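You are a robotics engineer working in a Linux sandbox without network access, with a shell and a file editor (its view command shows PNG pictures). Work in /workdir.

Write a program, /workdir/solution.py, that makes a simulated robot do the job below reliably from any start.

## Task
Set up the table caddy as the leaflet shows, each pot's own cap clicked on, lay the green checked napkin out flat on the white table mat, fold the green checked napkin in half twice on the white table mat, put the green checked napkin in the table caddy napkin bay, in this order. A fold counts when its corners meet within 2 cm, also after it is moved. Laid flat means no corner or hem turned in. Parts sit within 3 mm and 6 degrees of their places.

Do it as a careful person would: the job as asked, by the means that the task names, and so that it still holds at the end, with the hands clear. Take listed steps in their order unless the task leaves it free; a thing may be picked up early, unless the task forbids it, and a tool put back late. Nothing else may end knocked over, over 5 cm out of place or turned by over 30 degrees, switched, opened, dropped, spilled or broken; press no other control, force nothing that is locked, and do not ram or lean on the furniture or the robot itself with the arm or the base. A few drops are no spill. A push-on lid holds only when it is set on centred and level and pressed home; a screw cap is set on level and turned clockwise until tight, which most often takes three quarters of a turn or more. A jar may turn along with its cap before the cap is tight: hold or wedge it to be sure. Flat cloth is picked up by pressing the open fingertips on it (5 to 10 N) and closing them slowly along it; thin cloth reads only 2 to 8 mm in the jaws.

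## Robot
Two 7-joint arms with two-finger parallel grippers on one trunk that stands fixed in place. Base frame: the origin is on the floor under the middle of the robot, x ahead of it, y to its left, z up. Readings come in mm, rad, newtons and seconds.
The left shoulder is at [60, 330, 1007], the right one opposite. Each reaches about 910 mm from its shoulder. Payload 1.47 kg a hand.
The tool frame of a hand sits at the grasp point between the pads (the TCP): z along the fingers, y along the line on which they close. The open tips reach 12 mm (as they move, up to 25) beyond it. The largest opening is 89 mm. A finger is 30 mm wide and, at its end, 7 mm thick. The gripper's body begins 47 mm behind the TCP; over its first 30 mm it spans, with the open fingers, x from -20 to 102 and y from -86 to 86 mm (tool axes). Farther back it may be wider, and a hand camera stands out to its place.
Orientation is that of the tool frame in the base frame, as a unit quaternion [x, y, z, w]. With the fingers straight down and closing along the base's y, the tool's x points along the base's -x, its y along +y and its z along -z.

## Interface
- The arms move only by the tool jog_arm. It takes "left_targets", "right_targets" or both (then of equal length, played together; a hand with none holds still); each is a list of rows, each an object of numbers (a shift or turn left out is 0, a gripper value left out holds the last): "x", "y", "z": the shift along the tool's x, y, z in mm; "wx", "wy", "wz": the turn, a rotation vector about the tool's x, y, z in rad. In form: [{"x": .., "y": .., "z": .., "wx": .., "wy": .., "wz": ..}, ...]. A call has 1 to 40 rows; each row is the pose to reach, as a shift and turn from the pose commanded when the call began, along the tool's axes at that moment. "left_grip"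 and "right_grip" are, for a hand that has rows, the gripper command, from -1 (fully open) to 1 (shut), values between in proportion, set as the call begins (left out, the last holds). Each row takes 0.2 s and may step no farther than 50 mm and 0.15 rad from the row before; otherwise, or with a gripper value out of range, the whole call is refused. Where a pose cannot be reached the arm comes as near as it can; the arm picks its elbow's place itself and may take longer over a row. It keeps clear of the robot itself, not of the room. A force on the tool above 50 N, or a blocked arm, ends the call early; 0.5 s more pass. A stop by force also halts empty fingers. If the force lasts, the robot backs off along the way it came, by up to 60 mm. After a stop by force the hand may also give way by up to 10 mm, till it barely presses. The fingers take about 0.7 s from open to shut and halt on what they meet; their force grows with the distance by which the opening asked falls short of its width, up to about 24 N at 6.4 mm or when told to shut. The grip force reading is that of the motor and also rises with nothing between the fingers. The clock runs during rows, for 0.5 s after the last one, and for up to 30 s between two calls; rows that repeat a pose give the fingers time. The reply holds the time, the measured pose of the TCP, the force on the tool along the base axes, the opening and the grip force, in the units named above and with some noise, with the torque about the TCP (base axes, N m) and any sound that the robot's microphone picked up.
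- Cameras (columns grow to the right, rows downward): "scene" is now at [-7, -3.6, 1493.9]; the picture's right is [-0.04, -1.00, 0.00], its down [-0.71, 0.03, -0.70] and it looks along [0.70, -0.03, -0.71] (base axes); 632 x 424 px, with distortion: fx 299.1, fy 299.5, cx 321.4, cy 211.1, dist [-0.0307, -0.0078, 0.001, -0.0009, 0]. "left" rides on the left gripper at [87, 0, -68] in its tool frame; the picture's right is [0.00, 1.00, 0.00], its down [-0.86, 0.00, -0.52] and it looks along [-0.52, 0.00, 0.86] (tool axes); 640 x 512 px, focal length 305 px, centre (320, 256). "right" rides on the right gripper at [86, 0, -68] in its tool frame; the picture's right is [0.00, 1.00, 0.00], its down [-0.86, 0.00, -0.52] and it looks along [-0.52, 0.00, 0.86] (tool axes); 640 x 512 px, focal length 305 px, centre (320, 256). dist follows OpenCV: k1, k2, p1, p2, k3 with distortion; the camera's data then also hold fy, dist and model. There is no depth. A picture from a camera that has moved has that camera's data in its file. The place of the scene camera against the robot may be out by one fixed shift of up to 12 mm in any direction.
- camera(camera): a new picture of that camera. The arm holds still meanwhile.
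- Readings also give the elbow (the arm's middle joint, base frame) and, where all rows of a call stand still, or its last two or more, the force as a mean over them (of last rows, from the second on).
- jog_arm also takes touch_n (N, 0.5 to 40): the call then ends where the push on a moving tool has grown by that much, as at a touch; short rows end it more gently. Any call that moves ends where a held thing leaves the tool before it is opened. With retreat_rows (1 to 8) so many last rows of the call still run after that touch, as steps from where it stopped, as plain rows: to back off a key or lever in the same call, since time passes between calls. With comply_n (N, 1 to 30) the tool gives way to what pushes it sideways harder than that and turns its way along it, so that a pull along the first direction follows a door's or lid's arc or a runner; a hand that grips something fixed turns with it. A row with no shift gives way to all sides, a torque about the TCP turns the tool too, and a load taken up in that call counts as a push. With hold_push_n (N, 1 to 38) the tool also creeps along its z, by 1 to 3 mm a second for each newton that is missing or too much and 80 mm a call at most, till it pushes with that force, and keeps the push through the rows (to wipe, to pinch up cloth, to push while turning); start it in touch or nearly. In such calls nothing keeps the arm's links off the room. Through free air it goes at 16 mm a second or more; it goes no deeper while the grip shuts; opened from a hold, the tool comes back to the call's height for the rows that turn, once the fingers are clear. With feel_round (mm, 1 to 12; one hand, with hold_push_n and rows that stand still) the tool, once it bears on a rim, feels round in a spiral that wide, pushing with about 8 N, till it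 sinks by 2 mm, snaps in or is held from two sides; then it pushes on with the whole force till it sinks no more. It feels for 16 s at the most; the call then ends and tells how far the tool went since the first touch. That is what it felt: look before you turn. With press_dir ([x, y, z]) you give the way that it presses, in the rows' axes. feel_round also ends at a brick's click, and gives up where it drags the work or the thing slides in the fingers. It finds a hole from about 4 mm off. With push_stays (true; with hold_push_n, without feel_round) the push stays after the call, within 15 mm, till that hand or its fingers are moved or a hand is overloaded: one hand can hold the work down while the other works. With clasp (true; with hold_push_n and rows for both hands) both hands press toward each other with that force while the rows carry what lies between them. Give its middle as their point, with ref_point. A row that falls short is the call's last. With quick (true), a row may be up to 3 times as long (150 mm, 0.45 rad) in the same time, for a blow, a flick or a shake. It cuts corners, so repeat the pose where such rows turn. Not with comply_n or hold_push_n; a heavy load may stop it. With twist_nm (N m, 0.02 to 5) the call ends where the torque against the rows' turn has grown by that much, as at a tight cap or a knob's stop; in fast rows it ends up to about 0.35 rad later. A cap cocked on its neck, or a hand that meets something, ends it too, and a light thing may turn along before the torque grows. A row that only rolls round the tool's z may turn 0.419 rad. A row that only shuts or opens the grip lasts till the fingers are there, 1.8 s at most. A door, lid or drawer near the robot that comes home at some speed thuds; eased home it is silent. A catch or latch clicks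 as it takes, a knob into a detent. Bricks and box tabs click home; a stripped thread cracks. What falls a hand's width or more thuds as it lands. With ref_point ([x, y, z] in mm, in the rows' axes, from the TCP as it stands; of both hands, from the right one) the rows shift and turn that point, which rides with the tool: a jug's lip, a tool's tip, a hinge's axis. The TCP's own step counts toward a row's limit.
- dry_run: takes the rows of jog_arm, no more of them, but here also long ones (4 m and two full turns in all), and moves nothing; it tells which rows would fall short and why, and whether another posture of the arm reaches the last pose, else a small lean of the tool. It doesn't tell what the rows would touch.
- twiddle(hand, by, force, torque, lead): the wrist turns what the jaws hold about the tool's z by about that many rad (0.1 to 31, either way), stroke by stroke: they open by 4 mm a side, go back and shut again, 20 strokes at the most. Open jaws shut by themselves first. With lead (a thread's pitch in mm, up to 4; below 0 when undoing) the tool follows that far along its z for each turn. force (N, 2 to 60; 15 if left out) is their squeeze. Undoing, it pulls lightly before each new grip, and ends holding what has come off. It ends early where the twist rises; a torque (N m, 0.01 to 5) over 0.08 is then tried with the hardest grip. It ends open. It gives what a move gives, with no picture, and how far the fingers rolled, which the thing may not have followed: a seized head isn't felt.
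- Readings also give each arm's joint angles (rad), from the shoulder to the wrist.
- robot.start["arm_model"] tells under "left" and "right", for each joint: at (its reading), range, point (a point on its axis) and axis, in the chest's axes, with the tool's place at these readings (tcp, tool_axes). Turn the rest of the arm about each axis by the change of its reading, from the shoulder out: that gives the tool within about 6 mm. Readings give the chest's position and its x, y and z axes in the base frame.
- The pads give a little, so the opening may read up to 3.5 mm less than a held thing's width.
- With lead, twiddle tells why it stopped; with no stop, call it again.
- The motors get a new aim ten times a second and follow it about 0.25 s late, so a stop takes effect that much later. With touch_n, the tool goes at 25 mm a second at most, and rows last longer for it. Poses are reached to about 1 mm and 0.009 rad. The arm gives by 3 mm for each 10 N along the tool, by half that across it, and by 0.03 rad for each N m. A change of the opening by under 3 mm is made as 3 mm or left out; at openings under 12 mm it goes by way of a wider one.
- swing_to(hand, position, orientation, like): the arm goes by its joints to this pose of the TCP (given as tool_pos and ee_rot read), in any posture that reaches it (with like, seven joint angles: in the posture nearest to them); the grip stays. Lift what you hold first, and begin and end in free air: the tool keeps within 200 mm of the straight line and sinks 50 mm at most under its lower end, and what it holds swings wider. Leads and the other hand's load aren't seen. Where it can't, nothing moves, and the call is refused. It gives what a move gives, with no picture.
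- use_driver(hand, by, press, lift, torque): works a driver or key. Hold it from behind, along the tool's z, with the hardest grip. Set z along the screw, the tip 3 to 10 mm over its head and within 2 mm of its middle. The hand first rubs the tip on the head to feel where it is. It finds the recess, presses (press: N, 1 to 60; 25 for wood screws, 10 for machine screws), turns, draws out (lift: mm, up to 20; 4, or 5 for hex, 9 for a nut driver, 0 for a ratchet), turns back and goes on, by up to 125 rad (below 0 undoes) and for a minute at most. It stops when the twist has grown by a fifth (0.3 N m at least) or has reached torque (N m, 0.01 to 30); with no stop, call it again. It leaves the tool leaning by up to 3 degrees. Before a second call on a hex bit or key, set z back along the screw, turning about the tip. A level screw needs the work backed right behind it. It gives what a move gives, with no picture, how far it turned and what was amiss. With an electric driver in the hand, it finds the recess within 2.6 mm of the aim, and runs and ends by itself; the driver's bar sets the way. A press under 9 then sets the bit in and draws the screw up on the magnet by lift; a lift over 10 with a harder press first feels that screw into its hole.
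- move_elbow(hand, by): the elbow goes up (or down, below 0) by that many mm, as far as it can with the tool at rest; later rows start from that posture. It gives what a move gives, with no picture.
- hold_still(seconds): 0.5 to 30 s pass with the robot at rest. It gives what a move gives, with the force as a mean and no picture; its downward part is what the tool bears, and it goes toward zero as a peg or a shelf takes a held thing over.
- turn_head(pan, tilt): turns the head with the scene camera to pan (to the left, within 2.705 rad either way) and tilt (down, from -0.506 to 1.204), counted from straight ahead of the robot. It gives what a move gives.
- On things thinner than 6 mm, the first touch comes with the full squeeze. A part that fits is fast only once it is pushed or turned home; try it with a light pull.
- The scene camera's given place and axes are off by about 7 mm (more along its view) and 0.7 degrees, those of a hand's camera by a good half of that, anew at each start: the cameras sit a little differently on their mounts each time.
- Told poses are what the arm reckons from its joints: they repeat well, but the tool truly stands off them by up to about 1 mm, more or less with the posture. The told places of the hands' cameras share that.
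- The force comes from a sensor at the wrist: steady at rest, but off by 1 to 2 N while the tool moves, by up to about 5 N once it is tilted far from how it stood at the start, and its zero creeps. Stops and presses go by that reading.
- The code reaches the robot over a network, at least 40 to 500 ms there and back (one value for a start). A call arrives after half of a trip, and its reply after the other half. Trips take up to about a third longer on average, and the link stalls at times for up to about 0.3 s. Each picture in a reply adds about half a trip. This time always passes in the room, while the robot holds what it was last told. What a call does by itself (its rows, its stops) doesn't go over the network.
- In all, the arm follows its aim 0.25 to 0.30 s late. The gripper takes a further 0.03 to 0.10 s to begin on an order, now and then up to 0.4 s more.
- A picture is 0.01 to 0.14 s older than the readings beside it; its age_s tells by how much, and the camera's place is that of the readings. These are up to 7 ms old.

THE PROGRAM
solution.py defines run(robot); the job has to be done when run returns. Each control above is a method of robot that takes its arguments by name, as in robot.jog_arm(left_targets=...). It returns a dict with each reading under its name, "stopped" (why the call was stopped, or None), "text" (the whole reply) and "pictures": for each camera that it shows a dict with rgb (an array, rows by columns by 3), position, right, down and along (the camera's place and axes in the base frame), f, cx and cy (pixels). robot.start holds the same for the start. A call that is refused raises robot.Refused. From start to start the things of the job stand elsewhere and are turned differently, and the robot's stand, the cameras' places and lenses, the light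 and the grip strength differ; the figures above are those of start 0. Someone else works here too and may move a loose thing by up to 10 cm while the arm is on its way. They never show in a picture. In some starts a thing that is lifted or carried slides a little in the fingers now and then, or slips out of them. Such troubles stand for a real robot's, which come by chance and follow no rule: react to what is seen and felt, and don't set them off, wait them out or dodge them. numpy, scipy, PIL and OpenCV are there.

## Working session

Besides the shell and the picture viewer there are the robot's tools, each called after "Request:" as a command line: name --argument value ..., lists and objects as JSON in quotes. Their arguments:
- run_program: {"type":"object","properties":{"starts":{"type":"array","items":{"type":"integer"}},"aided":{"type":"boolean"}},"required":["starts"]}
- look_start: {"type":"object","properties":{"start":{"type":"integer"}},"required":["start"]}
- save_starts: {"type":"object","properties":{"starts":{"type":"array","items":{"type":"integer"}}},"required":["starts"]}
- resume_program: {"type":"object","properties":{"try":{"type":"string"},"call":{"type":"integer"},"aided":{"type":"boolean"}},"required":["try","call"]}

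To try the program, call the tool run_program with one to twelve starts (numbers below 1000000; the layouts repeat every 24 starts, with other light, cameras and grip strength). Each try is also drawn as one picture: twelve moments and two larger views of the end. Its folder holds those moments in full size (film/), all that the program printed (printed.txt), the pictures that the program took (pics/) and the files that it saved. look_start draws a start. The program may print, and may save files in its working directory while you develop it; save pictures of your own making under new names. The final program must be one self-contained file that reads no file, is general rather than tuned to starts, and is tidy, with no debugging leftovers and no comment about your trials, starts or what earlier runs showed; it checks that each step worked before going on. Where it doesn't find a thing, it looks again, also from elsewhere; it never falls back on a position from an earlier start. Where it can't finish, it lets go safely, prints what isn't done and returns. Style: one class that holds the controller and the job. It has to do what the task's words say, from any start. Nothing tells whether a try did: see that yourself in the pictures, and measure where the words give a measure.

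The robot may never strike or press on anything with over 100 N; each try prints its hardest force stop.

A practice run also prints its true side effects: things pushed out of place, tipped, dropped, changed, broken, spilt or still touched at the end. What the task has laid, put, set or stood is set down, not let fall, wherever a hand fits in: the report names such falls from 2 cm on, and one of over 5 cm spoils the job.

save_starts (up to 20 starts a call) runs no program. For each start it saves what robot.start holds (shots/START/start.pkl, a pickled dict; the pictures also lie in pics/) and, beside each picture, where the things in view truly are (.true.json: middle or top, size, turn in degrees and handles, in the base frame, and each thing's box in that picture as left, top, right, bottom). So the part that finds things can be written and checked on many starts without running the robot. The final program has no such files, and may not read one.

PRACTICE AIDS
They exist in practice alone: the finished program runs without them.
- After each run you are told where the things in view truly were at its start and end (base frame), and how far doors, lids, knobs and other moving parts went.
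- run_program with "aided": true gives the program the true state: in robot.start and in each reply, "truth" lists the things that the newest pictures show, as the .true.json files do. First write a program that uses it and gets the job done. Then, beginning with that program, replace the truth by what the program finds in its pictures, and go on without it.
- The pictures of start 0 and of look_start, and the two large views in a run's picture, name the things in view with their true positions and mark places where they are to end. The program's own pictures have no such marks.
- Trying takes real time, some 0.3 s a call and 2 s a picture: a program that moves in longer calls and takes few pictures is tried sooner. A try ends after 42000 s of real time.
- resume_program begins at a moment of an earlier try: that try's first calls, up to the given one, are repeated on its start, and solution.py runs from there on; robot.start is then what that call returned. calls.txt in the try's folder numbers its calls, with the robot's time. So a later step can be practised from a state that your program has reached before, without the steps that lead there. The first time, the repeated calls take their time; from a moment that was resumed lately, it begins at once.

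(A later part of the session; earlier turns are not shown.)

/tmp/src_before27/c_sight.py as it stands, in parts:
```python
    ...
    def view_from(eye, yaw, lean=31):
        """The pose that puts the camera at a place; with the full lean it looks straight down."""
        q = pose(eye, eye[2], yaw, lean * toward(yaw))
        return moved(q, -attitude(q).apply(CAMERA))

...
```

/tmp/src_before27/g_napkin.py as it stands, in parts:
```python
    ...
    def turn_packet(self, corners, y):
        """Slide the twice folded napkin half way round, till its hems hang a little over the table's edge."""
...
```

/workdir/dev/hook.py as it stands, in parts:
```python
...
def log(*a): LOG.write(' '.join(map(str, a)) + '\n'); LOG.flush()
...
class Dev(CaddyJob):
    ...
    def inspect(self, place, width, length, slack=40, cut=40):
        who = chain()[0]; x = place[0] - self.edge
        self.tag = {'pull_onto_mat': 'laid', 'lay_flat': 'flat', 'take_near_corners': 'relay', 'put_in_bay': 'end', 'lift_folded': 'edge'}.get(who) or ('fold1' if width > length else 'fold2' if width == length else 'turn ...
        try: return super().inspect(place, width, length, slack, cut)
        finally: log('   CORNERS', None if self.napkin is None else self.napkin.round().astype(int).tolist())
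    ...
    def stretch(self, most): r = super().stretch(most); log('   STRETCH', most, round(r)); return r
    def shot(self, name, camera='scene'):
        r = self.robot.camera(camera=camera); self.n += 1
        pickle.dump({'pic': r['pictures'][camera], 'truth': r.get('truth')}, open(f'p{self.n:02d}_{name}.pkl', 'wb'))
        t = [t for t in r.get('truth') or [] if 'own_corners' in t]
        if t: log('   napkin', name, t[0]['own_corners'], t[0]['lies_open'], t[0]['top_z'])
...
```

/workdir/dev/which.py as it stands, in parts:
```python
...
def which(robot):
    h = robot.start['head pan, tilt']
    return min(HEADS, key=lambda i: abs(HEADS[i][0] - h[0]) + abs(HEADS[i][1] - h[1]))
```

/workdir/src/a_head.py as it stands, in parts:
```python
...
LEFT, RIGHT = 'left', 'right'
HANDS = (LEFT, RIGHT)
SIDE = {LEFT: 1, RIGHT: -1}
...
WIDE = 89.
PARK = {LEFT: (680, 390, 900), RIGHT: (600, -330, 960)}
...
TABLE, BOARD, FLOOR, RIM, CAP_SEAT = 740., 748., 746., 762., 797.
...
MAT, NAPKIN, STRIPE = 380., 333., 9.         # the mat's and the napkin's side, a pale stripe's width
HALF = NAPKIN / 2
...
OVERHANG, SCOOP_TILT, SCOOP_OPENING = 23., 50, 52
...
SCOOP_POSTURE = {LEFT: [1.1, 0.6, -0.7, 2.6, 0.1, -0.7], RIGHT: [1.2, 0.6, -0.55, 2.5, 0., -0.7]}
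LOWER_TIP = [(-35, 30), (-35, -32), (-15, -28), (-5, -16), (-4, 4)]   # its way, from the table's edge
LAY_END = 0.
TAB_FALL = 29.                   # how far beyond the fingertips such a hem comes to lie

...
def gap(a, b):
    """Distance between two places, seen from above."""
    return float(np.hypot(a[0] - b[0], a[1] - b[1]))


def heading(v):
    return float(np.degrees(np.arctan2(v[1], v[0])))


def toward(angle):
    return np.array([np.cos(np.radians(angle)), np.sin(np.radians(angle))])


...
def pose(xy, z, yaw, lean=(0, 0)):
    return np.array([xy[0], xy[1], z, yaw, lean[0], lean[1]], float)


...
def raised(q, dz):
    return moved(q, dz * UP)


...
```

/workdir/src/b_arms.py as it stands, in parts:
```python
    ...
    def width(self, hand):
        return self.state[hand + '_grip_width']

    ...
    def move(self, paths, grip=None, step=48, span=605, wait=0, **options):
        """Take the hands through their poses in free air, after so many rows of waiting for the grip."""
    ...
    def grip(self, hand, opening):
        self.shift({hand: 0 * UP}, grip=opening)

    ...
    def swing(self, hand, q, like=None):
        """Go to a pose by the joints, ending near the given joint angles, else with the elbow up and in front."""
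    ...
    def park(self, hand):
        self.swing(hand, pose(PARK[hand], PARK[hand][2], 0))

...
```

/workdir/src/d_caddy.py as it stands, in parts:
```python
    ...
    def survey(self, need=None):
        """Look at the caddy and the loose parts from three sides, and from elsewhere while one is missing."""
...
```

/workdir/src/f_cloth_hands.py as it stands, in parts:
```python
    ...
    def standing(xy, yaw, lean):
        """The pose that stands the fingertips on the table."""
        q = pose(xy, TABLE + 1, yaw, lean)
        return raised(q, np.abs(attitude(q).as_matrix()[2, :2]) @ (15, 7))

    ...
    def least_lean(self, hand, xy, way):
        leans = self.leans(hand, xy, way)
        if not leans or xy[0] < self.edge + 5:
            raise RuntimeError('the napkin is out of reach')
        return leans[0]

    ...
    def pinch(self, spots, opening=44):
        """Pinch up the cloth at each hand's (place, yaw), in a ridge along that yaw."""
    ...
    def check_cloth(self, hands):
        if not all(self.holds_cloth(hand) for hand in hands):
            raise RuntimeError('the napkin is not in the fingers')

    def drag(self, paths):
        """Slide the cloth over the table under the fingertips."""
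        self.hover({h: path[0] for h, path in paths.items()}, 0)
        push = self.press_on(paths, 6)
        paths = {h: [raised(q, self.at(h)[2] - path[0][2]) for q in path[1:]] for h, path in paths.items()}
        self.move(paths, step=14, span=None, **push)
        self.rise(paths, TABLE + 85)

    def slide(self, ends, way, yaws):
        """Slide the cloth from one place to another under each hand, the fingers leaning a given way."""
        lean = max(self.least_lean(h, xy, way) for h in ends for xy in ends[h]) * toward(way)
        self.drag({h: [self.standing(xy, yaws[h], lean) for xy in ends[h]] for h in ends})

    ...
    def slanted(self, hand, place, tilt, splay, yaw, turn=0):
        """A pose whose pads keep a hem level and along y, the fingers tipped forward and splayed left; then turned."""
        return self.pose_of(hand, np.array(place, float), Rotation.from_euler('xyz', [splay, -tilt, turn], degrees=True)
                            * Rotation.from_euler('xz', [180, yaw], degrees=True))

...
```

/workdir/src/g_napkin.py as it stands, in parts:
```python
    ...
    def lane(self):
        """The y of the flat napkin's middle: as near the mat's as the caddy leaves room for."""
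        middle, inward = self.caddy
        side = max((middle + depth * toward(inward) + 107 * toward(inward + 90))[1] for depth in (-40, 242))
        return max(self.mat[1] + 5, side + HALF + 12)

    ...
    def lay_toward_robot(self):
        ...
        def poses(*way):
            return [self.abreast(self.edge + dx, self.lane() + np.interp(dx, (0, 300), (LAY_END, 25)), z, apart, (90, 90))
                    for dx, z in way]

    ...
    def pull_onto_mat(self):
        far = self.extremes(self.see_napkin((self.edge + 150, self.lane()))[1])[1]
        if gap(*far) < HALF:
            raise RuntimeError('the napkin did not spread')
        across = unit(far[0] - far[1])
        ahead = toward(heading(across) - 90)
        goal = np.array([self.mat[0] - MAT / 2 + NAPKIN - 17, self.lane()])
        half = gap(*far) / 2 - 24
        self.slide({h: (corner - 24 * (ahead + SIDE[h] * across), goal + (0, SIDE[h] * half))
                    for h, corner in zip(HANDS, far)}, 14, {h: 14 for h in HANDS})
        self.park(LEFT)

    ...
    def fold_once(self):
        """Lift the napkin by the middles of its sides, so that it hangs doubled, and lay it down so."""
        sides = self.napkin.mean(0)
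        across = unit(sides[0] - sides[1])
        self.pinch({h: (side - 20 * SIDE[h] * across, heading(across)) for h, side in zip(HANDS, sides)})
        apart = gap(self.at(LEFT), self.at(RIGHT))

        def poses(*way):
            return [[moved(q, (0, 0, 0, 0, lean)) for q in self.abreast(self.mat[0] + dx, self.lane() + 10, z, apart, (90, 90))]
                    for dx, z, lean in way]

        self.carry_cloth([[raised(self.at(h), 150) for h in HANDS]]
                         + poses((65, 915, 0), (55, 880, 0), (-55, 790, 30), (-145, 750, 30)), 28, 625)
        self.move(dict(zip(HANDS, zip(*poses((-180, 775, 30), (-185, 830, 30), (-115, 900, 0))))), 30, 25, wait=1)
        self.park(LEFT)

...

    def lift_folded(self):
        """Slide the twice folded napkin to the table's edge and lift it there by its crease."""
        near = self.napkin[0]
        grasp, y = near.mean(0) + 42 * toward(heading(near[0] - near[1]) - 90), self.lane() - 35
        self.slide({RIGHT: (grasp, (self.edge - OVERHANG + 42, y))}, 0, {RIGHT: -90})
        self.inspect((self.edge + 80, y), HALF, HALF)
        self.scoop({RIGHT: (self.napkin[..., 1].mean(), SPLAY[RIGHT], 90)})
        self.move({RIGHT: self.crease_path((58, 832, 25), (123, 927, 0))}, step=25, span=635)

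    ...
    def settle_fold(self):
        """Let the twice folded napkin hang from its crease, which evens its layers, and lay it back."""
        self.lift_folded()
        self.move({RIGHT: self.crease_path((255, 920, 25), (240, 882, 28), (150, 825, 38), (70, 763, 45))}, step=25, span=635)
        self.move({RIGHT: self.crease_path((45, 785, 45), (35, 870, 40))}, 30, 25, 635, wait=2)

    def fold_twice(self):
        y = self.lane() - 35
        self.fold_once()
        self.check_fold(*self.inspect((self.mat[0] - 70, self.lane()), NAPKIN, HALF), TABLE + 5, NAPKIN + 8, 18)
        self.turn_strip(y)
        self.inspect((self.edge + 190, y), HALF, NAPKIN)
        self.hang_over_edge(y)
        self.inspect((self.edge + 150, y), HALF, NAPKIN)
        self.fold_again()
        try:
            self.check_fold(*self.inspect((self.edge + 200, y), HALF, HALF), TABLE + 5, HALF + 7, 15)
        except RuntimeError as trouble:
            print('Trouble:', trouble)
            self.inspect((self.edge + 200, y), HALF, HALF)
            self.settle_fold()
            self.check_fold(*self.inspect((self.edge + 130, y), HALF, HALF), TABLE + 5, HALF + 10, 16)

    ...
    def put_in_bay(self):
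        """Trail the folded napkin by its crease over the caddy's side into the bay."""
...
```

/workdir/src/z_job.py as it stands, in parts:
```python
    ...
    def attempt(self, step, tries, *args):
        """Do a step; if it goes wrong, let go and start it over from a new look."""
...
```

```bash
cd /workdir && cat dev/hook.py dev/c7.py dev/which.py tools/build.sh; cat tools/mock.py; nproc; free -g
```

```text
# ---- development only
import pickle, sys, builtins, traceback
np.set_printoptions(precision=1, suppress=True, linewidth=200, legacy='1.25')
LOG = open('log.txt', 'w')
def log(*a): LOG.write(' '.join(map(str, a)) + '\n'); LOG.flush()
def print(*a): log('>>>', *a); builtins.print(*a)
def chain():
    f, out = sys._getframe(2), []
    while f:
        if f.f_code.co_name not in ('call', 'jog', 'attempt', 'run', 'look', '<module>') and isinstance(f.f_locals.get('self'), CaddyJob): out.append(f.f_code.co_name)
        f = f.f_back
    return out or ['main']
class Dev(CaddyJob):
    n = 0; calls = 0; truth = {}; tag = None
    def call(self, name, **a):
        try: r = super().call(name, **a)
        except RuntimeError as e: log('   ! REFUSED', str(e)[:200]); raise
        self.calls += 1; S = self.state
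        self.truth = {**self.truth, **{t['name']: t for t in r.get('truth') or []}}
        notes = [l[:110] for l in r['text'].split('\n') if l != 'taken' and 'as much as was asked' not in l and not l.startswith(('time', 'left_', 'right_', 'chest', 'head', 'left joints', 'right joints', 'stops so', 'hardest press', 'the force on the tool changed'))]
        if name != 'camera':
            hs = [h for h in HANDS if h + '_targets' in a or a.get('hand') == h]
            log(f"#{self.calls} t={S['time']:.0f} {'<'.join(chain()[:2])}", *[f"{h[0]}{self.at(h).round().astype(int).tolist()} w={self.width(h)} Fz={S[h+'_force'][2]} e={round(S[h+'_elbow'][1])}".replace(', ', ',') for h in hs], *['! ' + l for l in notes])
            if S['left_elbow'][1] > 385 and LEFT in hs: log('   ! ELBOW', S['left_elbow'], S['left_joint angles'])
        return r
    def jog(self, rows, grip, **o):
        r = super().jog(rows, grip, **o)
        if not r and 'touch_n' not in o:
            for h in rows[-1]:
                d = np.linalg.norm(self.frame(h)[0] - rows[-1][h][0]); a = np.degrees((self.frame(h)[1].inv() * rows[-1][h][1]).magnitude())
                if d > 10 or a > 5: log('   ! SHORT', h, round(d), round(a), np.array(self.state[h + '_joint angles']))
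        return r
    def look(self):
        pic = super().look(); self.n += 1; name = self.tag or chain()[0]; self.tag = None
        pickle.dump({'pic': self.state['pictures'][RIGHT], 'truth': self.state.get('truth'), 'mount': self.mount, 'read': {k: v for k, v in self.state.items() if k not in ('pictures', 'truth', 'text', 'arm_model')}}, open(f'p{self.n:02d}_{name}.pkl', 'wb'))
        t = [t for t in self.state.get('truth') or [] if 'napkin' in t['name'] and 'own_corners' in t]
        log(f'   look p{self.n:02d}_{name} after #{self.calls}')
        if t and self.mat is not None: log('   napkin', name, t[0]['own_corners'], t[0]['lies_open'], t[0]['top_z'])
        return pic
    def confirm(self, pic, kind, colour, foot, reach=7., rise=0.):
        r = super().confirm(pic, kind, colour, foot, reach, rise)
        if chain()[0] not in ('calibrate', 'track_caddy', 'find_parts'): log('   confirm', kind, colour, np.array(foot), '->', r, round(float(self.fit(pic, kind, foot, reach, rise)[1]), 2))
        return r
    def calibrate(self, pics): super().calibrate(pics); log('   mount', self.mount)
    def find_parts(self, pics): super().find_parts(pics); log('   caddy', self.caddy, {k[1][0] + k[0]: v[:2] for k, v in self.parts.items()})
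    def wanted_turn(self, *a):
        r = super().wanted_turn(*a)
        if a: log('   turn', round(r, 1))
        return r
    def inspect(self, place, width, length, slack=40, cut=40):
        who = chain()[0]; x = place[0] - self.edge
        self.tag = {'pull_onto_mat': 'laid', 'lay_flat': 'flat', 'take_near_corners': 'relay', 'put_in_bay': 'end', 'lift_folded': 'edge'}.get(who) or ('fold1' if width > length else 'fold2' if width == length else 'turned' if x > 170 else 'edge2')
        try: return super().inspect(place, width, length, slack, cut)
        finally: log('   CORNERS', None if self.napkin is None else self.napkin.round().astype(int).tolist())
    def pull_onto_mat(self): self.tag = 'laid'; super().pull_onto_mat()
    def trail(self, twist):
        self.tag = 'kite'; o, t = super().trail(twist); log('   KITE', round(gap(t, self.at(LEFT)))); return o, t
    def take_second_corner(self): self.tag = 'mid'; super().take_second_corner()
    def stretch(self, most): r = super().stretch(most); log('   STRETCH', most, round(r)); return r
    def shot(self, name, camera='scene'):
        r = self.robot.camera(camera=camera); self.n += 1
        pickle.dump({'pic': r['pictures'][camera], 'truth': r.get('truth')}, open(f'p{self.n:02d}_{name}.pkl', 'wb'))
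        t = [t for t in r.get('truth') or [] if 'own_corners' in t]
        if t: log('   napkin', name, t[0]['own_corners'], t[0]['lies_open'], t[0]['top_z'])
def run(robot):
    job = Dev(robot)
    try: main(job)
    except Exception: log(traceback.format_exc()); builtins.print('CRASH', traceback.format_exc()[-60:])
def main(job): job.run()
# whole job; lay-end variants; one recovery round with a shake
def main(job):
    k = which(job.robot) % 12; G = globals()
    G['LAY_END'] = (6., -3.)[k % 2]
    log('   VAR', k, LAY_END)
    if type(job.robot).__name__ == 'Mock':
        job.stretch = lambda most: (Dev.stretch(job, most), 300)[1]
        job.set_up_caddy = lambda: (job.park(LEFT), job.swing(RIGHT, job.view_from((660, -340, 1060), -70)), job.survey(), job.park(RIGHT))
    near = job.take_near_corners
    def shaken(outline):
        near(outline); job.shot('held')
        start = {h: job.frame(h) for h in HANDS}
        job.jog([{h: (start[h][0] + (dx, 0, dz), start[h][1]) for h in HANDS} for dx, dz in [(-120, 40), (-120, 40), (0, 0), (0, 0)] * 2 + [(-120, 40), (0, 0)] * 2 + [(0, 0)] * 8], None, quick=True)
        job.shot('shaken'); job.check_cloth(HANDS)
    job.take_near_corners = shaken
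    if type(job.robot).__name__ == "Mock": job.shot = lambda *a: None; job.jog0 = job.jog; job.jog = lambda r, g, **o: None if o.get("quick") else job.jog0(r, g, **o)
    job.set_up_caddy()
    job.attempt(job.lay_flat, 2)
    if type(job.robot).__name__ == "Mock": return shaken(np.array([[550, -80], [880, -80], [880, 250], [550, 250.]]))
    job.fold_twice(); job.put_in_bay(); log("   DONE")
HEADS = {0: [-0.038, 0.794], 1: [-0.119, 0.7], 2: [0.047, 0.632], 3: [0.134, 0.689], 4: [-0.042, 0.796], 5: [-0.075, 0.789], 6: [0.012, 0.801], 7: [-0.023, 0.796], 8: [-0.01, 0.707], 9: [-0.152, 0.684], 10: [0.052, 0.646], 11: [0.002, 0.791], 12: [0.077, 0.686], 13: [0.012, 0.785], 14: [-0.033, 0.791], 15: [0.098, 0.771], 16: [-0.148, 0.74], 17: [-0.065, 0.805], 18: [-0.063, 0.796], 19: [0.002, 0.803], 20: [-0.068, 0.798], 21: [-0.002, 0.791], 22: [0.009, 0.789], 23: [-0.106, 0.819]}
def which(robot):
    h = robot.start['head pan, tilt']
    return min(HEADS, key=lambda i: abs(HEADS[i][0] - h[0]) + abs(HEADS[i][1] - h[1]))
# build.sh [final | extra dev files...]
cd /workdir
if [ "$1" = final ]; then cat src/*.py > solution.py; else cat src/*.py dev/hook.py "$@" > solution.py; fi
python3 -m py_compile solution.py && wc -l solution.py
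"""Kinematic stand-in: checks row limits and replays saved pictures. usage: mock.py START pkl..."""
import sys, os, pickle, numpy as np, runpy, tempfile
from scipy.spatial.transform import Rotation as Rot
sys.path.insert(0,'/workdir/tools'); import ik
class Refused(Exception): pass
class Mock:
    Refused = Refused
    def __init__(s, start, pics):
        s.start = pickle.load(open(f'/workdir/shots/{start}/start.pkl', 'rb')); s.pics = pics; s.n = 0
        s.start['truth'] = __import__('json').load(open(f'/workdir/shots/{start}/pics/000_scene.true.json'))['things']
        s.st = {k: v for k, v in s.start.items() if k not in ('pictures', 'truth', 'arm_model')}; s.st['text'] = 'taken'; s.st['stopped'] = None
    def follow(s, h, p, R, q=None, it=4):
        q, err, el = ik.solve(h, s.st[h + '_joint angles'] if q is None else q, np.array(p), R, it=it)
        s.st[h + '_joint angles'] = q.round(3).tolist(); s.st[h + '_elbow'] = el.round().tolist()
        if err > 3 or (h == 'left' and el[1] > 375): s.warn.append((s.n + 1, h[0], int(err), int(el[1])))
    warn = []
    def out(s): s.n += 1; return dict(s.st)
    def jog_arm(s, **k):
        for h in ('left', 'right'):
            rows = k.get(h + '_targets')
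            if not rows: continue
            assert 1 <= len(rows) <= 40
            p0 = np.array(s.st[h + '_tool_pos']); R0 = Rot.from_quat(s.st[h + '_ee_rot']); p, R = np.zeros(3), Rot.identity()
            for r in rows:
                q = np.array([r.get(a, 0) for a in 'xyz']); Q = Rot.from_rotvec([r.get(a, 0) for a in ('wx', 'wy', 'wz')])
                if np.linalg.norm(q - p) > 50 or (R.inv() * Q).magnitude() > 0.15: raise Refused(f'row too long {np.linalg.norm(q-p)} {(R.inv()*Q).magnitude()}')
                p, R = q, Q
                if not k.get('touch_n'): s.follow(h, p0 + R0.apply(p), R0 * R)
            if k.get('touch_n'): p = p * 0.3
            s.st[h + '_tool_pos'] = (p0 + R0.apply(p)).tolist(); s.st[h + '_ee_rot'] = (R0 * R).as_quat().tolist()
            if h + '_grip' in k: assert -1 <= k[h + '_grip'] <= 1; s.st[h + '_grip_width'] = max(2., (1 - k[h + '_grip']) * 44.5)
        s.st['time'] = round(s.st['time'] + 0.5 + 0.2 * len(rows or k.get('left_targets')), 1)
        return s.out()
    def swing_to(s, hand, position, orientation, like=None):
        s.follow(hand, position, Rot.from_quat(orientation), like, 40)
        s.st[hand + '_tool_pos'] = list(position); s.st[hand + '_ee_rot'] = list(orientation); s.st['time'] += 2; return s.out()
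    def camera(s, camera):
        D = pickle.load(open(s.pics.pop(0) if len(s.pics) > 1 else s.pics[0], 'rb'))
        return {'text': 'taken', 'stopped': None, 'pictures': {camera: D['pic']}, 'truth': D.get('truth')}
    def hold_still(s, seconds): return s.out()
    def turn_head(s, pan, tilt): return s.out()
    def move_elbow(s, hand, by): return s.out()
if __name__ == '__main__':
    pics = [os.path.abspath(p) for p in sys.argv[2:]]; os.chdir(tempfile.mkdtemp())
    m = Mock(int(sys.argv[1]), pics); runpy.run_path('/workdir/solution.py')['run'](m); print('ok', m.n, 'calls', m.st['time'], 's', os.getcwd(), 'warn', list({w[:2]: w for w in m.warn}.values()))
2
               total        used        free      shared  buff/cache   available
Mem:               3           0           3           0           0           3
Swap:              0           0           0
```

```bash
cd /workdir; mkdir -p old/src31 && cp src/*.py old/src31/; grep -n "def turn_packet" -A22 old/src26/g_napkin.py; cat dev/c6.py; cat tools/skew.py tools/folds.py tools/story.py
```

```text
148:    def turn_packet(self, corners, y):
149-        """Slide the twice folded napkin half way round, till its hems hang a little over the table's edge."""
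150-        near, far = corners
151-        way = heading(near[0] - near[1]) - 90
152-        hems = near.mean(0) + np.mean((far - near) @ toward(way)) * toward(way)
153-        start, pivot = hems - HOLD * toward(way), np.array([self.edge + 135, y])
154-        path = [self.standing(start, way, self.least_lean(RIGHT, start, way) * toward(way))]
155-        path += [self.standing(pivot + (NAPKIN / 4 - HOLD) * toward(yaw), yaw, (0, 0)) for yaw in np.linspace(way, 180, 7)]
156-        self.drag({RIGHT: path + [self.standing((self.edge - OVERHANG2 + HOLD, y), 180, (0, 0))]}, TURN_OPENING)
157-
158-    def slide_packet(self, corners, y):
159-        near, far = corners
160-        way = heading(near[0] - near[1]) - 90
161-        self.slide({RIGHT: (near.mean(0) + 42 * toward(way), (self.edge - OVERHANG2 + 42, y))}, 0, {RIGHT: -90})
162-
163-    def put_in_bay(self, corners):
164-        """Take the folded napkin by its hems and trail it over the caddy's side wall into the bay."""
165-        self.scoop({RIGHT: (corners[..., 1].mean(), BAY_SPLAY)})
166-        x, y = self.at(RIGHT)[:2]
167-        self.move({RIGHT: [self.slanted(RIGHT, x + 45, y, 830, 25, BAY_SPLAY), self.slanted(RIGHT, x + 110, y, 925, 0, BAY_SPLAY),
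168-                           self.over_bay(130, 985, 0)]}, step=25, span=635)
169-        pic = self.look()
170-        if not (self.track_caddy(pic, 2) or self.find_caddy([pic])):
# napkin alone: side views of the crease scoop, two settle cycles, then the bay
def main(job):
    k = which(job.robot) % 12; G = globals()
    G['TAB_FALL'] = 36. if k >= 8 else 29.; gentle = k % 2
    log('   VAR', k, TAB_FALL, gentle)
    job.park(LEFT); job.swing(RIGHT, job.view_from((660, -340, 1060), -70)); job.survey(); job.park(RIGHT)
    if type(job.robot).__name__ == 'Mock': job.stretch = lambda most: (Dev.stretch(job, most), 300)[1]
    def check_fold(*a):
        try: Dev.check_fold(job, *a)
        except RuntimeError: log('   (would reject)')
    job.check_fold = check_fold
    job.attempt(job.lay_flat, 2); job.fold_twice()
    if gentle: G['SCOOP_OPENING'] = 68; G['LOWER_TIP'] = [(-40, 30), (-38, -26), (-15, -24), (-5, -15), (-4, -2)]
    side = [True]
    def scoop(places):
        (y, splay, yaw), = places.values()
        tips = np.array(LOWER_TIP) + (job.edge, TABLE) + SCOOP_OPENING / 2 * toward(SCOOP_TILT) + (4 - splay / 4) * toward(SCOOP_TILT - 90)
        path = [job.slanted(RIGHT, (x, y, z), SCOOP_TILT, splay, yaw) for x, z in tips]
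        job.swing(RIGHT, raised(path[0], 70), SCOOP_POSTURE[RIGHT] + [0.6 - np.radians(yaw)])
        job.move({RIGHT: path[:1]}, SCOOP_OPENING, span=None)
        job.move({LEFT: [pose((600, 300), 880, 90), pose((520, y + 175), 792, 90, (0, -33))]}, WIDE, span=None)
        job.shot('s0', LEFT)
        if side[0]:
            for i, part in enumerate((path[1:2], path[2:4], path[4:])):
                job.move({RIGHT: part}, step=12, span=None); job.shot(f's{i + 1}', LEFT)
        else: job.move({RIGHT: path[1:]}, step=12, span=None); job.shot('s3', LEFT)
        job.shot('r3', RIGHT)
        job.grip(RIGHT, 0); log('   CLAMP', job.width(RIGHT)); job.shot('s4', LEFT); job.shot('r4', RIGHT)
        job.move({LEFT: [pose((600, 300), 880, 90), pose(PARK[LEFT], 900, 0)]}, span=None)
        side[0] = False
        job.check_cloth([RIGHT])
    job.scoop = scoop
    lift = job.lift_folded
    job.lift_folded = lambda: (lift(), job.shot('hang'))
    for _ in range(2):
        job.settle_fold()
        job.check_fold(*job.inspect((job.edge + 130, job.lane() - 35), HALF, HALF), TABLE + 5, HALF + 7, 15)
    job.put_in_bay(); log('   DONE')
import sys,glob,re,ast,numpy as np
for run in sys.argv[1:]:
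  for d in sorted(glob.glob(f'/workdir/runs/{int(run):03d}_*'),key=lambda d:int(re.findall(r'\d+',d)[-1])):
    K={}; hy=None
    for l in open(d+'/log.txt'):
        m=re.match(r'\s+napkin (\S+) (\[\[.*\]\]) (\S+) (\S+)',l)
        if m and m[1] not in K: K[m[1]]=np.array(ast.literal_eval(m[2]))
        m=re.match(r'#\d+ t=\d+ move<lay_toward_robot l\[\d+,(-?\d+).* r\[\d+,(-?\d+)',l)
        if m and hy is None: hy=(int(m[1])+int(m[2]))/2
    if 'fold1' not in K or 'laid' not in K or hy is None: continue
    L,F=K['laid'],K['flat']
    skew=np.degrees(np.arctan2(*(F[1]-F[0]+F[2]-F[3])[1::-1]))-(np.degrees(np.arctan2(*(F[3]-F[0]+F[2]-F[1])[1::-1]))-90)
    print(f"{run}/{d.split('start')[-1]:>2} hands {hy:.0f} laid y", (L[:,1]-hy).round(), 'x',L[1:3,0], 'flat y',(F[:,1]-hy).round(),'x',F[:,0],f'skew {skew:.1f}')
import sys,glob,re,numpy as np,cv2
sys.path.insert(0,'/workdir/tools'); import offline as O
tag=sys.argv[1]; rows=[]; last={}
mr=cv2.minAreaRect
def spy(r): last['rim']=r; return mr(r)
for run in sys.argv[2:]:
  for f in sorted(glob.glob(f'/workdir/runs/{int(run):03d}_*/p*_{tag}.pkl')):
    j=O.job(); pic,t=O.pic(j,f)
    if t is None: continue
    K=np.array(t['own_corners']); D=np.linalg.norm(K[:,None]-K[None],axis=2)
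    key=min(max(D[0,1],D[2,3]),max(D[0,3],D[1,2])) if tag=='fold1' else D.max()
    if key>60: continue
    o,hid=j.green_outline(pic); cv2.minAreaRect=spy
    try: j.check_fold(pic,o,752 if tag=='end' else 745,999,99)
    except RuntimeError: pass
    cv2.minAreaRect=mr; rim=last['rim']; box=mr(rim); P=cv2.boxPoints(box); cuts=np.linalg.norm(P[:,None]-rim,axis=2).min(1)
    rows.append((key,f"{key:.0f}:{min(box[1]):.0f}x{max(box[1]):.0f}c{cuts.max():.0f}"))
print(' '.join(r for k,r in sorted(rows)))
import sys,glob,re,ast,numpy as np
# story.py RUN [starts]: one line per start with the main events
for d in sorted(glob.glob(f'/workdir/runs/{int(sys.argv[1]):03d}_*'),key=lambda d:int(re.findall(r'\d+',d)[-1])):
    s=d.split('start')[-1]
    if len(sys.argv)>2 and s not in sys.argv[2].split(','): continue
    out=[]; last=''; n=0
    for l in open(d+'/log.txt'):
        m=re.match(r'#(\d+) t=(\d+) (\S+)',l)
        if m: n=m[1]; last=m[3]
        m=re.match(r'\s+look p(\d+)_',l)
        if m: p=m[1]
        m=re.match(r'\s+napkin (\S+) (\[\[.*\]\]) (\S+) (\S+)',l)
        if m:
            K=np.array(ast.literal_eval(m[2])); D=np.linalg.norm(K[:,None]-K[None],axis=2)
            v={'flat':min(D[i,(i+1)%4] for i in range(4)),'fold1':min(max(D[0,1],D[2,3]),max(D[0,3],D[1,2])),'fold2':D.max(),'end':D.max(),'laid':float(m[3])*100}.get(m[1])
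            if v is not None: out.append(f'{m[1]}{p}={v:.0f}')
        if 'KITE' in l: out.append('k'+l.split()[-1])
        if 'STRETCH 350' in l: out.append('s'+l.split()[-1])
        if 'ROUND' in l: out.append('\n   ROUND')
        if 'DONE' in l or 'Done.' in l: out.append('DONE')
        if l.startswith('>>> Trouble'):
            t=l[13:].strip()
            for a,b in (('not lie as','SHAPE'),('do not meet','MEET'),('left the tool','SLIP'),('not in the fing','EMPTY'),('neighbouring','NEIGH'),('out of reach','REACH'),('blocked','BLOCK'),('would not open','NOOPEN'),('second corner','NO2ND'),('not found','LOST')):
                if a in t: t=b
            out.append(f'[{t[:40]} #{n} {last.split("<")[-1] if t not in ("SHAPE","MEET","REACH","NEIGH","NOOPEN","NO2ND","LOST") else ""}]'.replace(' ]',']'))
    print(s,' '.join(out))
```

```bash
cd /workdir && grep -n "napkin \|CORNERS\|scoop\|>>>" runs/031_start65/log.txt | tail -42 | cut -c1-190
```

```text
133:   napkin look_down [[692.0, 364.0, 741.0], [604.0, 409.0, 741.0], [657.0, 300.0, 741.0], [834.0, 322.0, 741.0]] 0.25 806.0
144:   napkin kite [[633.0, 143.0, 741.0], [637.0, -44.0, 743.0], [707.0, 137.0, 765.0], [661.0, 385.0, 764.0]] 0.51 786.0
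158:   napkin mid [[587.0, 167.0, 741.0], [807.0, -80.0, 741.0], [794.0, 99.0, 741.0], [841.0, 349.0, 792.0]] 0.72 806.0
173:   napkin laid [[496.0, -58.0, 689.0], [779.0, -78.0, 741.0], [785.0, 249.0, 741.0], [498.0, 266.0, 692.0]] 0.85 747.0
183:   napkin flat [[555.0, -60.0, 741.0], [888.0, -66.0, 741.0], [886.0, 258.0, 741.0], [551.0, 269.0, 741.0]] 0.98 750.0
184:   CORNERS [[[551, 267], [553, -65]], [[888, 256], [889, -68]]]
198:   napkin fold1 [[737.0, -55.0, 741.0], [744.0, -60.0, 741.0], [742.0, 273.0, 743.0], [740.0, 278.0, 741.0]] 0.51 753.0
199:   CORNERS [[[572, 272], [574, -55]], [[743, 274], [743, -61]]]
209:   napkin turned [[541.0, -19.0, 741.0], [534.0, -23.0, 741.0], [866.0, -18.0, 743.0], [870.0, -17.0, 741.0]] 0.52 748.0
210:   CORNERS [[[535, 139], [534, -23]], [[870, 143], [869, -20]]]
220:   napkin edge2 [[491.0, -16.0, 736.0], [485.0, -20.0, 735.0], [817.0, -12.0, 743.0], [822.0, -11.0, 741.0]] 0.52 746.0
221:   CORNERS [[[495, 141], [496, -19]], [[818, 151], [820, -13]]]
222:#174 t=336 swing<scoop r[488,-3,860,-82,48,18] w=88.8 Fz=1.8 e=-191
223:#175 t=339 swing<scoop l[492,125,858,90,50,0] w=0.0 Fz=0.4 e=186
224:#176 t=340 move<scoop l[491,123,787,90,50,0] w=51.5 Fz=0.3 e=138 r[489,-3,790,-82,49,18] w=51.5 Fz=2.1 e=-136
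225:#177 t=343 move<scoop l[523,125,761,90,50,0] w=51.5 Fz=0.2 e=125 r[519,-3,763,-83,49,18] w=51.5 Fz=1.7 e=-120
226:#178 t=344 shift<scoop l[522,124,761,90,50,0] w=10.9 Fz=0.2 e=125 r[519,-2,763,-83,49,18] w=1.9 Fz=1.9 e=-120
232:   napkin fold2 [[813.0, -13.0, 743.0], [835.0, -15.0, 741.0], [817.0, -12.0, 741.0], [821.0, -11.0, 741.0]] 0.27 758.0
233:   CORNERS [[[670, 159], [658, -14]], [[848, 148], [844, -25]]]
241:   napkin edge [[634.0, -18.0, 743.0], [656.0, -19.0, 741.0], [638.0, -17.0, 741.0], [642.0, -16.0, 741.0]] 0.26 758.0
242:   CORNERS [[[493, 151], [483, -21]], [[665, 144], [665, -28]]]
243:#191 t=378 swing<scoop r[488,61,860,97,48,18] w=88.8 Fz=1.6 e=-148
244:#192 t=379 move<scoop r[489,62,790,97,49,18] w=52.0 Fz=2.2 e=-109
245:#193 t=382 move<scoop r[520,61,764,97,48,18] w=52.0 Fz=1.7 e=-96
246:#194 t=383 shift<scoop r[520,61,764,97,48,18] w=3.5 Fz=1.8 e=-96
250:   napkin put_in_bay [[570.0, -29.0, 862.0], [573.0, -17.0, 853.0], [609.0, -17.0, 851.0], [609.0, -17.0, 856.0]] 0.08 1023.0
255:   napkin end [[652.0, -137.0, 747.0], [653.0, -131.0, 747.0], [695.0, -134.0, 748.0], [696.0, -136.0, 749.0]] 0.25 792.0
256:   CORNERS [[[652, -130], [638, -292]], [[816, -152], [786, -307]]]
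```

```bash
cd /workdir && python3 - <<'E'
import re
p='src/a_head.py'; s=open(p).read()
s=s.replace("LAY_END = 0.\nTAB_FALL = 29. ","PULL_ASIDE, FOLD_SLANT, SIDE_OVERHANG = 8., 2., 20.\nTAB_FALL = 30.5")
open(p,'w').write(s)
p='src/g_napkin.py'; s=open(p).read()
s=s.replace("np.interp(dx, (0, 300), (LAY_END, 25))","np.interp(dx, (0, 300), (-4, 25))")
s=s.replace("""        goal = np.array([self.mat[0] - MAT / 2 + NAPKIN - 17, self.lane()])
        half = gap(*far) / 2 - 24""","""        goal = np.array([self.mat[0] - MAT / 2 + NAPKIN - 17, self.lane() + PULL_ASIDE])
        half = gap(*far) / 2 - 22.5""")
s=s.replace("""        self.pinch({h: (side - 20 * SIDE[h] * across, heading(across)) for h, side in zip(HANDS, sides)})
""","""        self.pinch({h: (side - 20 * SIDE[h] * across + (1.3 + SIDE[h] * FOLD_SLANT, 0), heading(across))
                    for h, side in zip(HANDS, sides)})
""")
s=s.replace('''    def lift_folded(self):
        """Slide the twice folded napkin to the table's edge and lift it there by its crease."""
        near = self.napkin[0]
        grasp, y = near.mean(0) + 42 * toward(heading(near[0] - near[1]) - 90), self.lane() - 35
        self.slide({RIGHT: (grasp, (self.edge - OVERHANG + 42, y))}, 0, {RIGHT: -90})
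        self.inspect((self.edge + 80, y), HALF, HALF)
''','''    def turn_packet(self, y):
        """Slide the twice folded napkin round till the two creases at its left side hang over the table's edge."""
        near, far = self.napkin[:, 0]
        way = heading(far - near)
        start = (near + far) / 2 + HALF / 2 * toward(way - 90)
        goal = np.array([self.edge + HALF / 2 + 60, y])
        lean = self.least_lean(RIGHT, start + 42 * toward(way + 90), 60) * toward(60)
        path = []
        for share in np.linspace(0, 1, 7):
            yaw = way + (90 - way) * share
            path.append(self.standing(start + (goal - start) * share + (HALF / 2 - 42) * toward(yaw + 90), yaw,
                                      lean + ((0, 20) - lean) * share))
        self.drag({RIGHT: path + [self.standing((self.edge - SIDE_OVERHANG + 42, y), 90, (0, 20))]})

    def slide_packet(self, y):
        """Slide the twice folded napkin till its near side hangs over the table's edge."""
        near = self.napkin[0]
        grasp = near.mean(0) + 42 * toward(heading(near[0] - near[1]) - 90)
        self.slide({RIGHT: (grasp, (self.edge - SIDE_OVERHANG + 42, y))}, 0, {RIGHT: -90})

    def lift_folded(self):
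        """Slide the twice folded napkin to the table's edge and lift it there by its creases."""
        y = self.lane() - 35
        (self.slide_packet if self.turned else self.turn_packet)(y)
        self.turned = True
        self.inspect((self.edge + 80, y), HALF, HALF)
''')
s=s.replace("""        y = self.lane() - 35
        self.fold_once()
        self.check_fold(*self.inspect((self.mat[0] - 70, self.lane()), NAPKIN, HALF), TABLE + 5, NAPKIN + 8, 18)
""","""        y, self.turned = self.lane() - 35, False
        self.fold_once()
        self.inspect((self.mat[0] - 70, self.lane()), NAPKIN, HALF, 16, 18)
""")
open(p,'w').write(s)
E
cat > dev/c8.py <<'E'
# napkin alone: fold-1 slant variants, side grasp with two settle cycles, then the bay
def main(job):
    k = which(job.robot) % 12; G = globals()
    G['SIDE_OVERHANG'] = (17., 20., 23.)[k % 3]; gentle = k // 3 % 2; G['FOLD_SLANT'] = (0.5, 2.5)[k // 6]; G['PULL_ASIDE'] = (4., 16.)[k % 2]
    log('   VAR', k, SIDE_OVERHANG, gentle, FOLD_SLANT, PULL_ASIDE)
    job.park(LEFT); job.swing(RIGHT, job.view_from((660, -340, 1060), -70)); job.survey(); job.park(RIGHT)
    if type(job.robot).__name__ == 'Mock': job.stretch = lambda most: (Dev.stretch(job, most), 300)[1]
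    def check_fold(*a):
        try: Dev.check_fold(job, *a)
        except RuntimeError: log('   (would reject)')
    job.check_fold = check_fold
    job.attempt(job.lay_flat, 2); job.fold_twice()
    if gentle: G['SCOOP_OPENING'] = 68; G['LOWER_TIP'] = [(-40, 30), (-38, -26), (-15, -24), (-5, -15), (-4, -2)]
    side = [True]
    def scoop(places):
        (y, splay, yaw), = places.values()
        tips = np.array(LOWER_TIP) + (job.edge, TABLE) + SCOOP_OPENING / 2 * toward(SCOOP_TILT) + (4 - splay / 4) * toward(SCOOP_TILT - 90)
        path = [job.slanted(RIGHT, (x, y, z), SCOOP_TILT, splay, yaw) for x, z in tips]
        job.swing(RIGHT, raised(path[0], 70), SCOOP_POSTURE[RIGHT] + [0.6 - np.radians(yaw)])
        job.move({RIGHT: path[:1]}, SCOOP_OPENING, span=None)
        if side[0]:
            job.move({LEFT: [pose((600, 300), 880, 90), pose((520, y + 175), 792, 90, (0, -33))]}, WIDE, span=None)
            job.shot('s0', LEFT)
        job.move({RIGHT: path[1:]}, step=12, span=None)
        if side[0]: job.shot('s3', LEFT)
        job.shot('r3', RIGHT)
        job.grip(RIGHT, 0); log('   CLAMP', job.width(RIGHT))
        if job.width(RIGHT) > 7:
            job.shot('r4', RIGHT); job.grip(RIGHT, 30); job.grip(RIGHT, 0); log('   CLAMP2', job.width(RIGHT))
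        if side[0]:
            job.shot('s4', LEFT)
            job.move({LEFT: [pose((600, 300), 880, 90), pose(PARK[LEFT], 900, 0)]}, span=None)
        side[0] = False
        job.check_cloth([RIGHT])
    job.scoop = scoop
    lift = job.lift_folded
    job.lift_folded = lambda: (lift(), job.shot('hang'))
    for _ in range(2):
        job.settle_fold()
        job.check_fold(*job.inspect((job.edge + 130, job.lane() - 35), HALF, HALF), TABLE + 5, HALF + 7, 15)
    job.put_in_bay(); log('   DONE')
E
bash tools/build.sh dev/which.py dev/c8.py; ls runs/031_start66/*.pkl | xargs -n1 basename | tr '\n' ' '
```

```text
1396 solution.py
p01_survey.pkl p02_survey.pkl p03_survey.pkl p04_pick_part.pkl p05_seat_part.pkl p06_put_pot.pkl p07_pick_part.pkl p08_seat_part.pkl p09_put_pot.pkl p10_pick_part.pkl p11_seat_part.pkl p12_put_pot.pkl p13_pick_part.pkl p14_seat_part.pkl p15_put_cap.pkl p16_put_cap.pkl p17_pick_part.pkl p18_seat_part.pkl p19_put_cap.pkl p20_pick_part.pkl p21_seat_part.pkl p22_put_cap.pkl p23_look_down.pkl p24_look_down.pkl p25_kite.pkl p26_mid.pkl p27_laid.pkl p28_flat.pkl p29_fold1.pkl p30_turned.pkl p31_edge2.pkl p32_fold2.pkl p33_edge.pkl p34_put_in_bay.pkl p35_end.pkl 
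```

```bash
cd /workdir && sed -i "s/    if type(job.robot).__name__ == 'Mock': job.stretch = lambda most: (Dev.stretch(job, most), 300)\[1\]/    if type(job.robot).__name__ == 'Mock': job.stretch = lambda most: (Dev.stretch(job, most), 300)[1]; job.shot = lambda *a: None/" dev/c8.py && bash tools/build.sh dev/which.py dev/c8.py && R=runs/031_start66; python3 tools/mock.py 18 $R/p0[123]_*.pkl $R/p2[3-9]_*.pkl $R/p3[0-3]_*.pkl $R/p32* $R/p33* $R/p32* $R/p33* $R/p34* $R/p35* | tee /tmp/m.txt; D=$(grep -o '/tmp/tmp[a-z0-9_]*' /tmp/m.txt); grep -n "drag\|hover\|Trace\|Error\|DONE\|SHORT" $D/log.txt | tail -24 | cut -c1-170
```

```text
1396 solution.py
CRASH de its bay')
RuntimeError: the napkin is not inside its bay

ok 132 calls 267.3 s /tmp/tmpwpugg30j warn []
20:#15 t=19 move<hover l[819,312,759,-11,16,-3] w=44.0 Fz=0.0 e=334
31:#24 t=33 move<hover r[693,48,758,37,9,7] w=50.0 Fz=0.0 e=-203
44:#35 t=50 move<hover r[630,143,758,43,9,8] w=44.0 Fz=0.0 e=-176
59:#48 t=73 move<hover l[762,206,766,14,46,11] w=2.0 Fz=0.0 e=162 r[756,-66,766,14,46,11] w=2.0 Fz=0.0 e=-192
63:#52 t=78 move<drag l[862,227,754,14,46,11] w=2.0 Fz=0.0 e=232 r[862,-49,754,14,46,11] w=2.0 Fz=0.0 e=-233
70:#57 t=86 move<hover l[720,226,755,90,0,0] w=44.0 Fz=0.0 e=265 r[716,-67,758,90,0,11] w=44.0 Fz=0.0 e=-300
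85:#70 t=106 move<hover l[660,229,755,90,0,0] w=2.0 Fz=0.0 e=267 r[661,-40,761,90,0,25] w=2.0 Fz=0.0 e=-327
89:#74 t=114 move<drag l[833,50,752,0,35,0] w=2.0 Fz=0.0 e=218 r[564,50,746,0,0,25] w=2.0 Fz=0.0 e=-248
96:#79 t=124 move<hover l[573,109,755,90,0,0] w=2.0 Fz=0.0 e=240 r[575,-11,755,-90,0,0] w=2.0 Fz=0.0 e=-193
100:#83 t=127 move<drag l[526,110,743,90,0,0] w=2.0 Fz=0.0 e=243 r[526,-10,743,-90,0,0] w=2.0 Fz=0.0 e=-196
119:#98 t=158 move<hover r[747,88,762,-2,17,29] w=2.0 Fz=0.0 e=-260
122:#101 t=164 move<drag r[532,50,748,90,0,20] w=2.0 Fz=0.0 e=-349
142:#116 t=196 move<hover r[702,45,757,-90,14,0] w=2.0 Fz=0.0 e=-101
145:#119 t=201 move<drag r[532,50,745,-90,14,0] w=2.0 Fz=0.0 e=-61
163:#132 t=227 move<hover r[702,45,757,-90,14,0] w=2.0 Fz=0.0 e=-101
166:#135 t=232 move<drag r[532,50,745,-90,14,0] w=2.0 Fz=0.0 e=-61
197:Traceback (most recent call last):
202:    job.put_in_bay(); log('   DONE')
205:    raise RuntimeError('the napkin is not inside its bay')
206:RuntimeError: the napkin is not inside its bay
```

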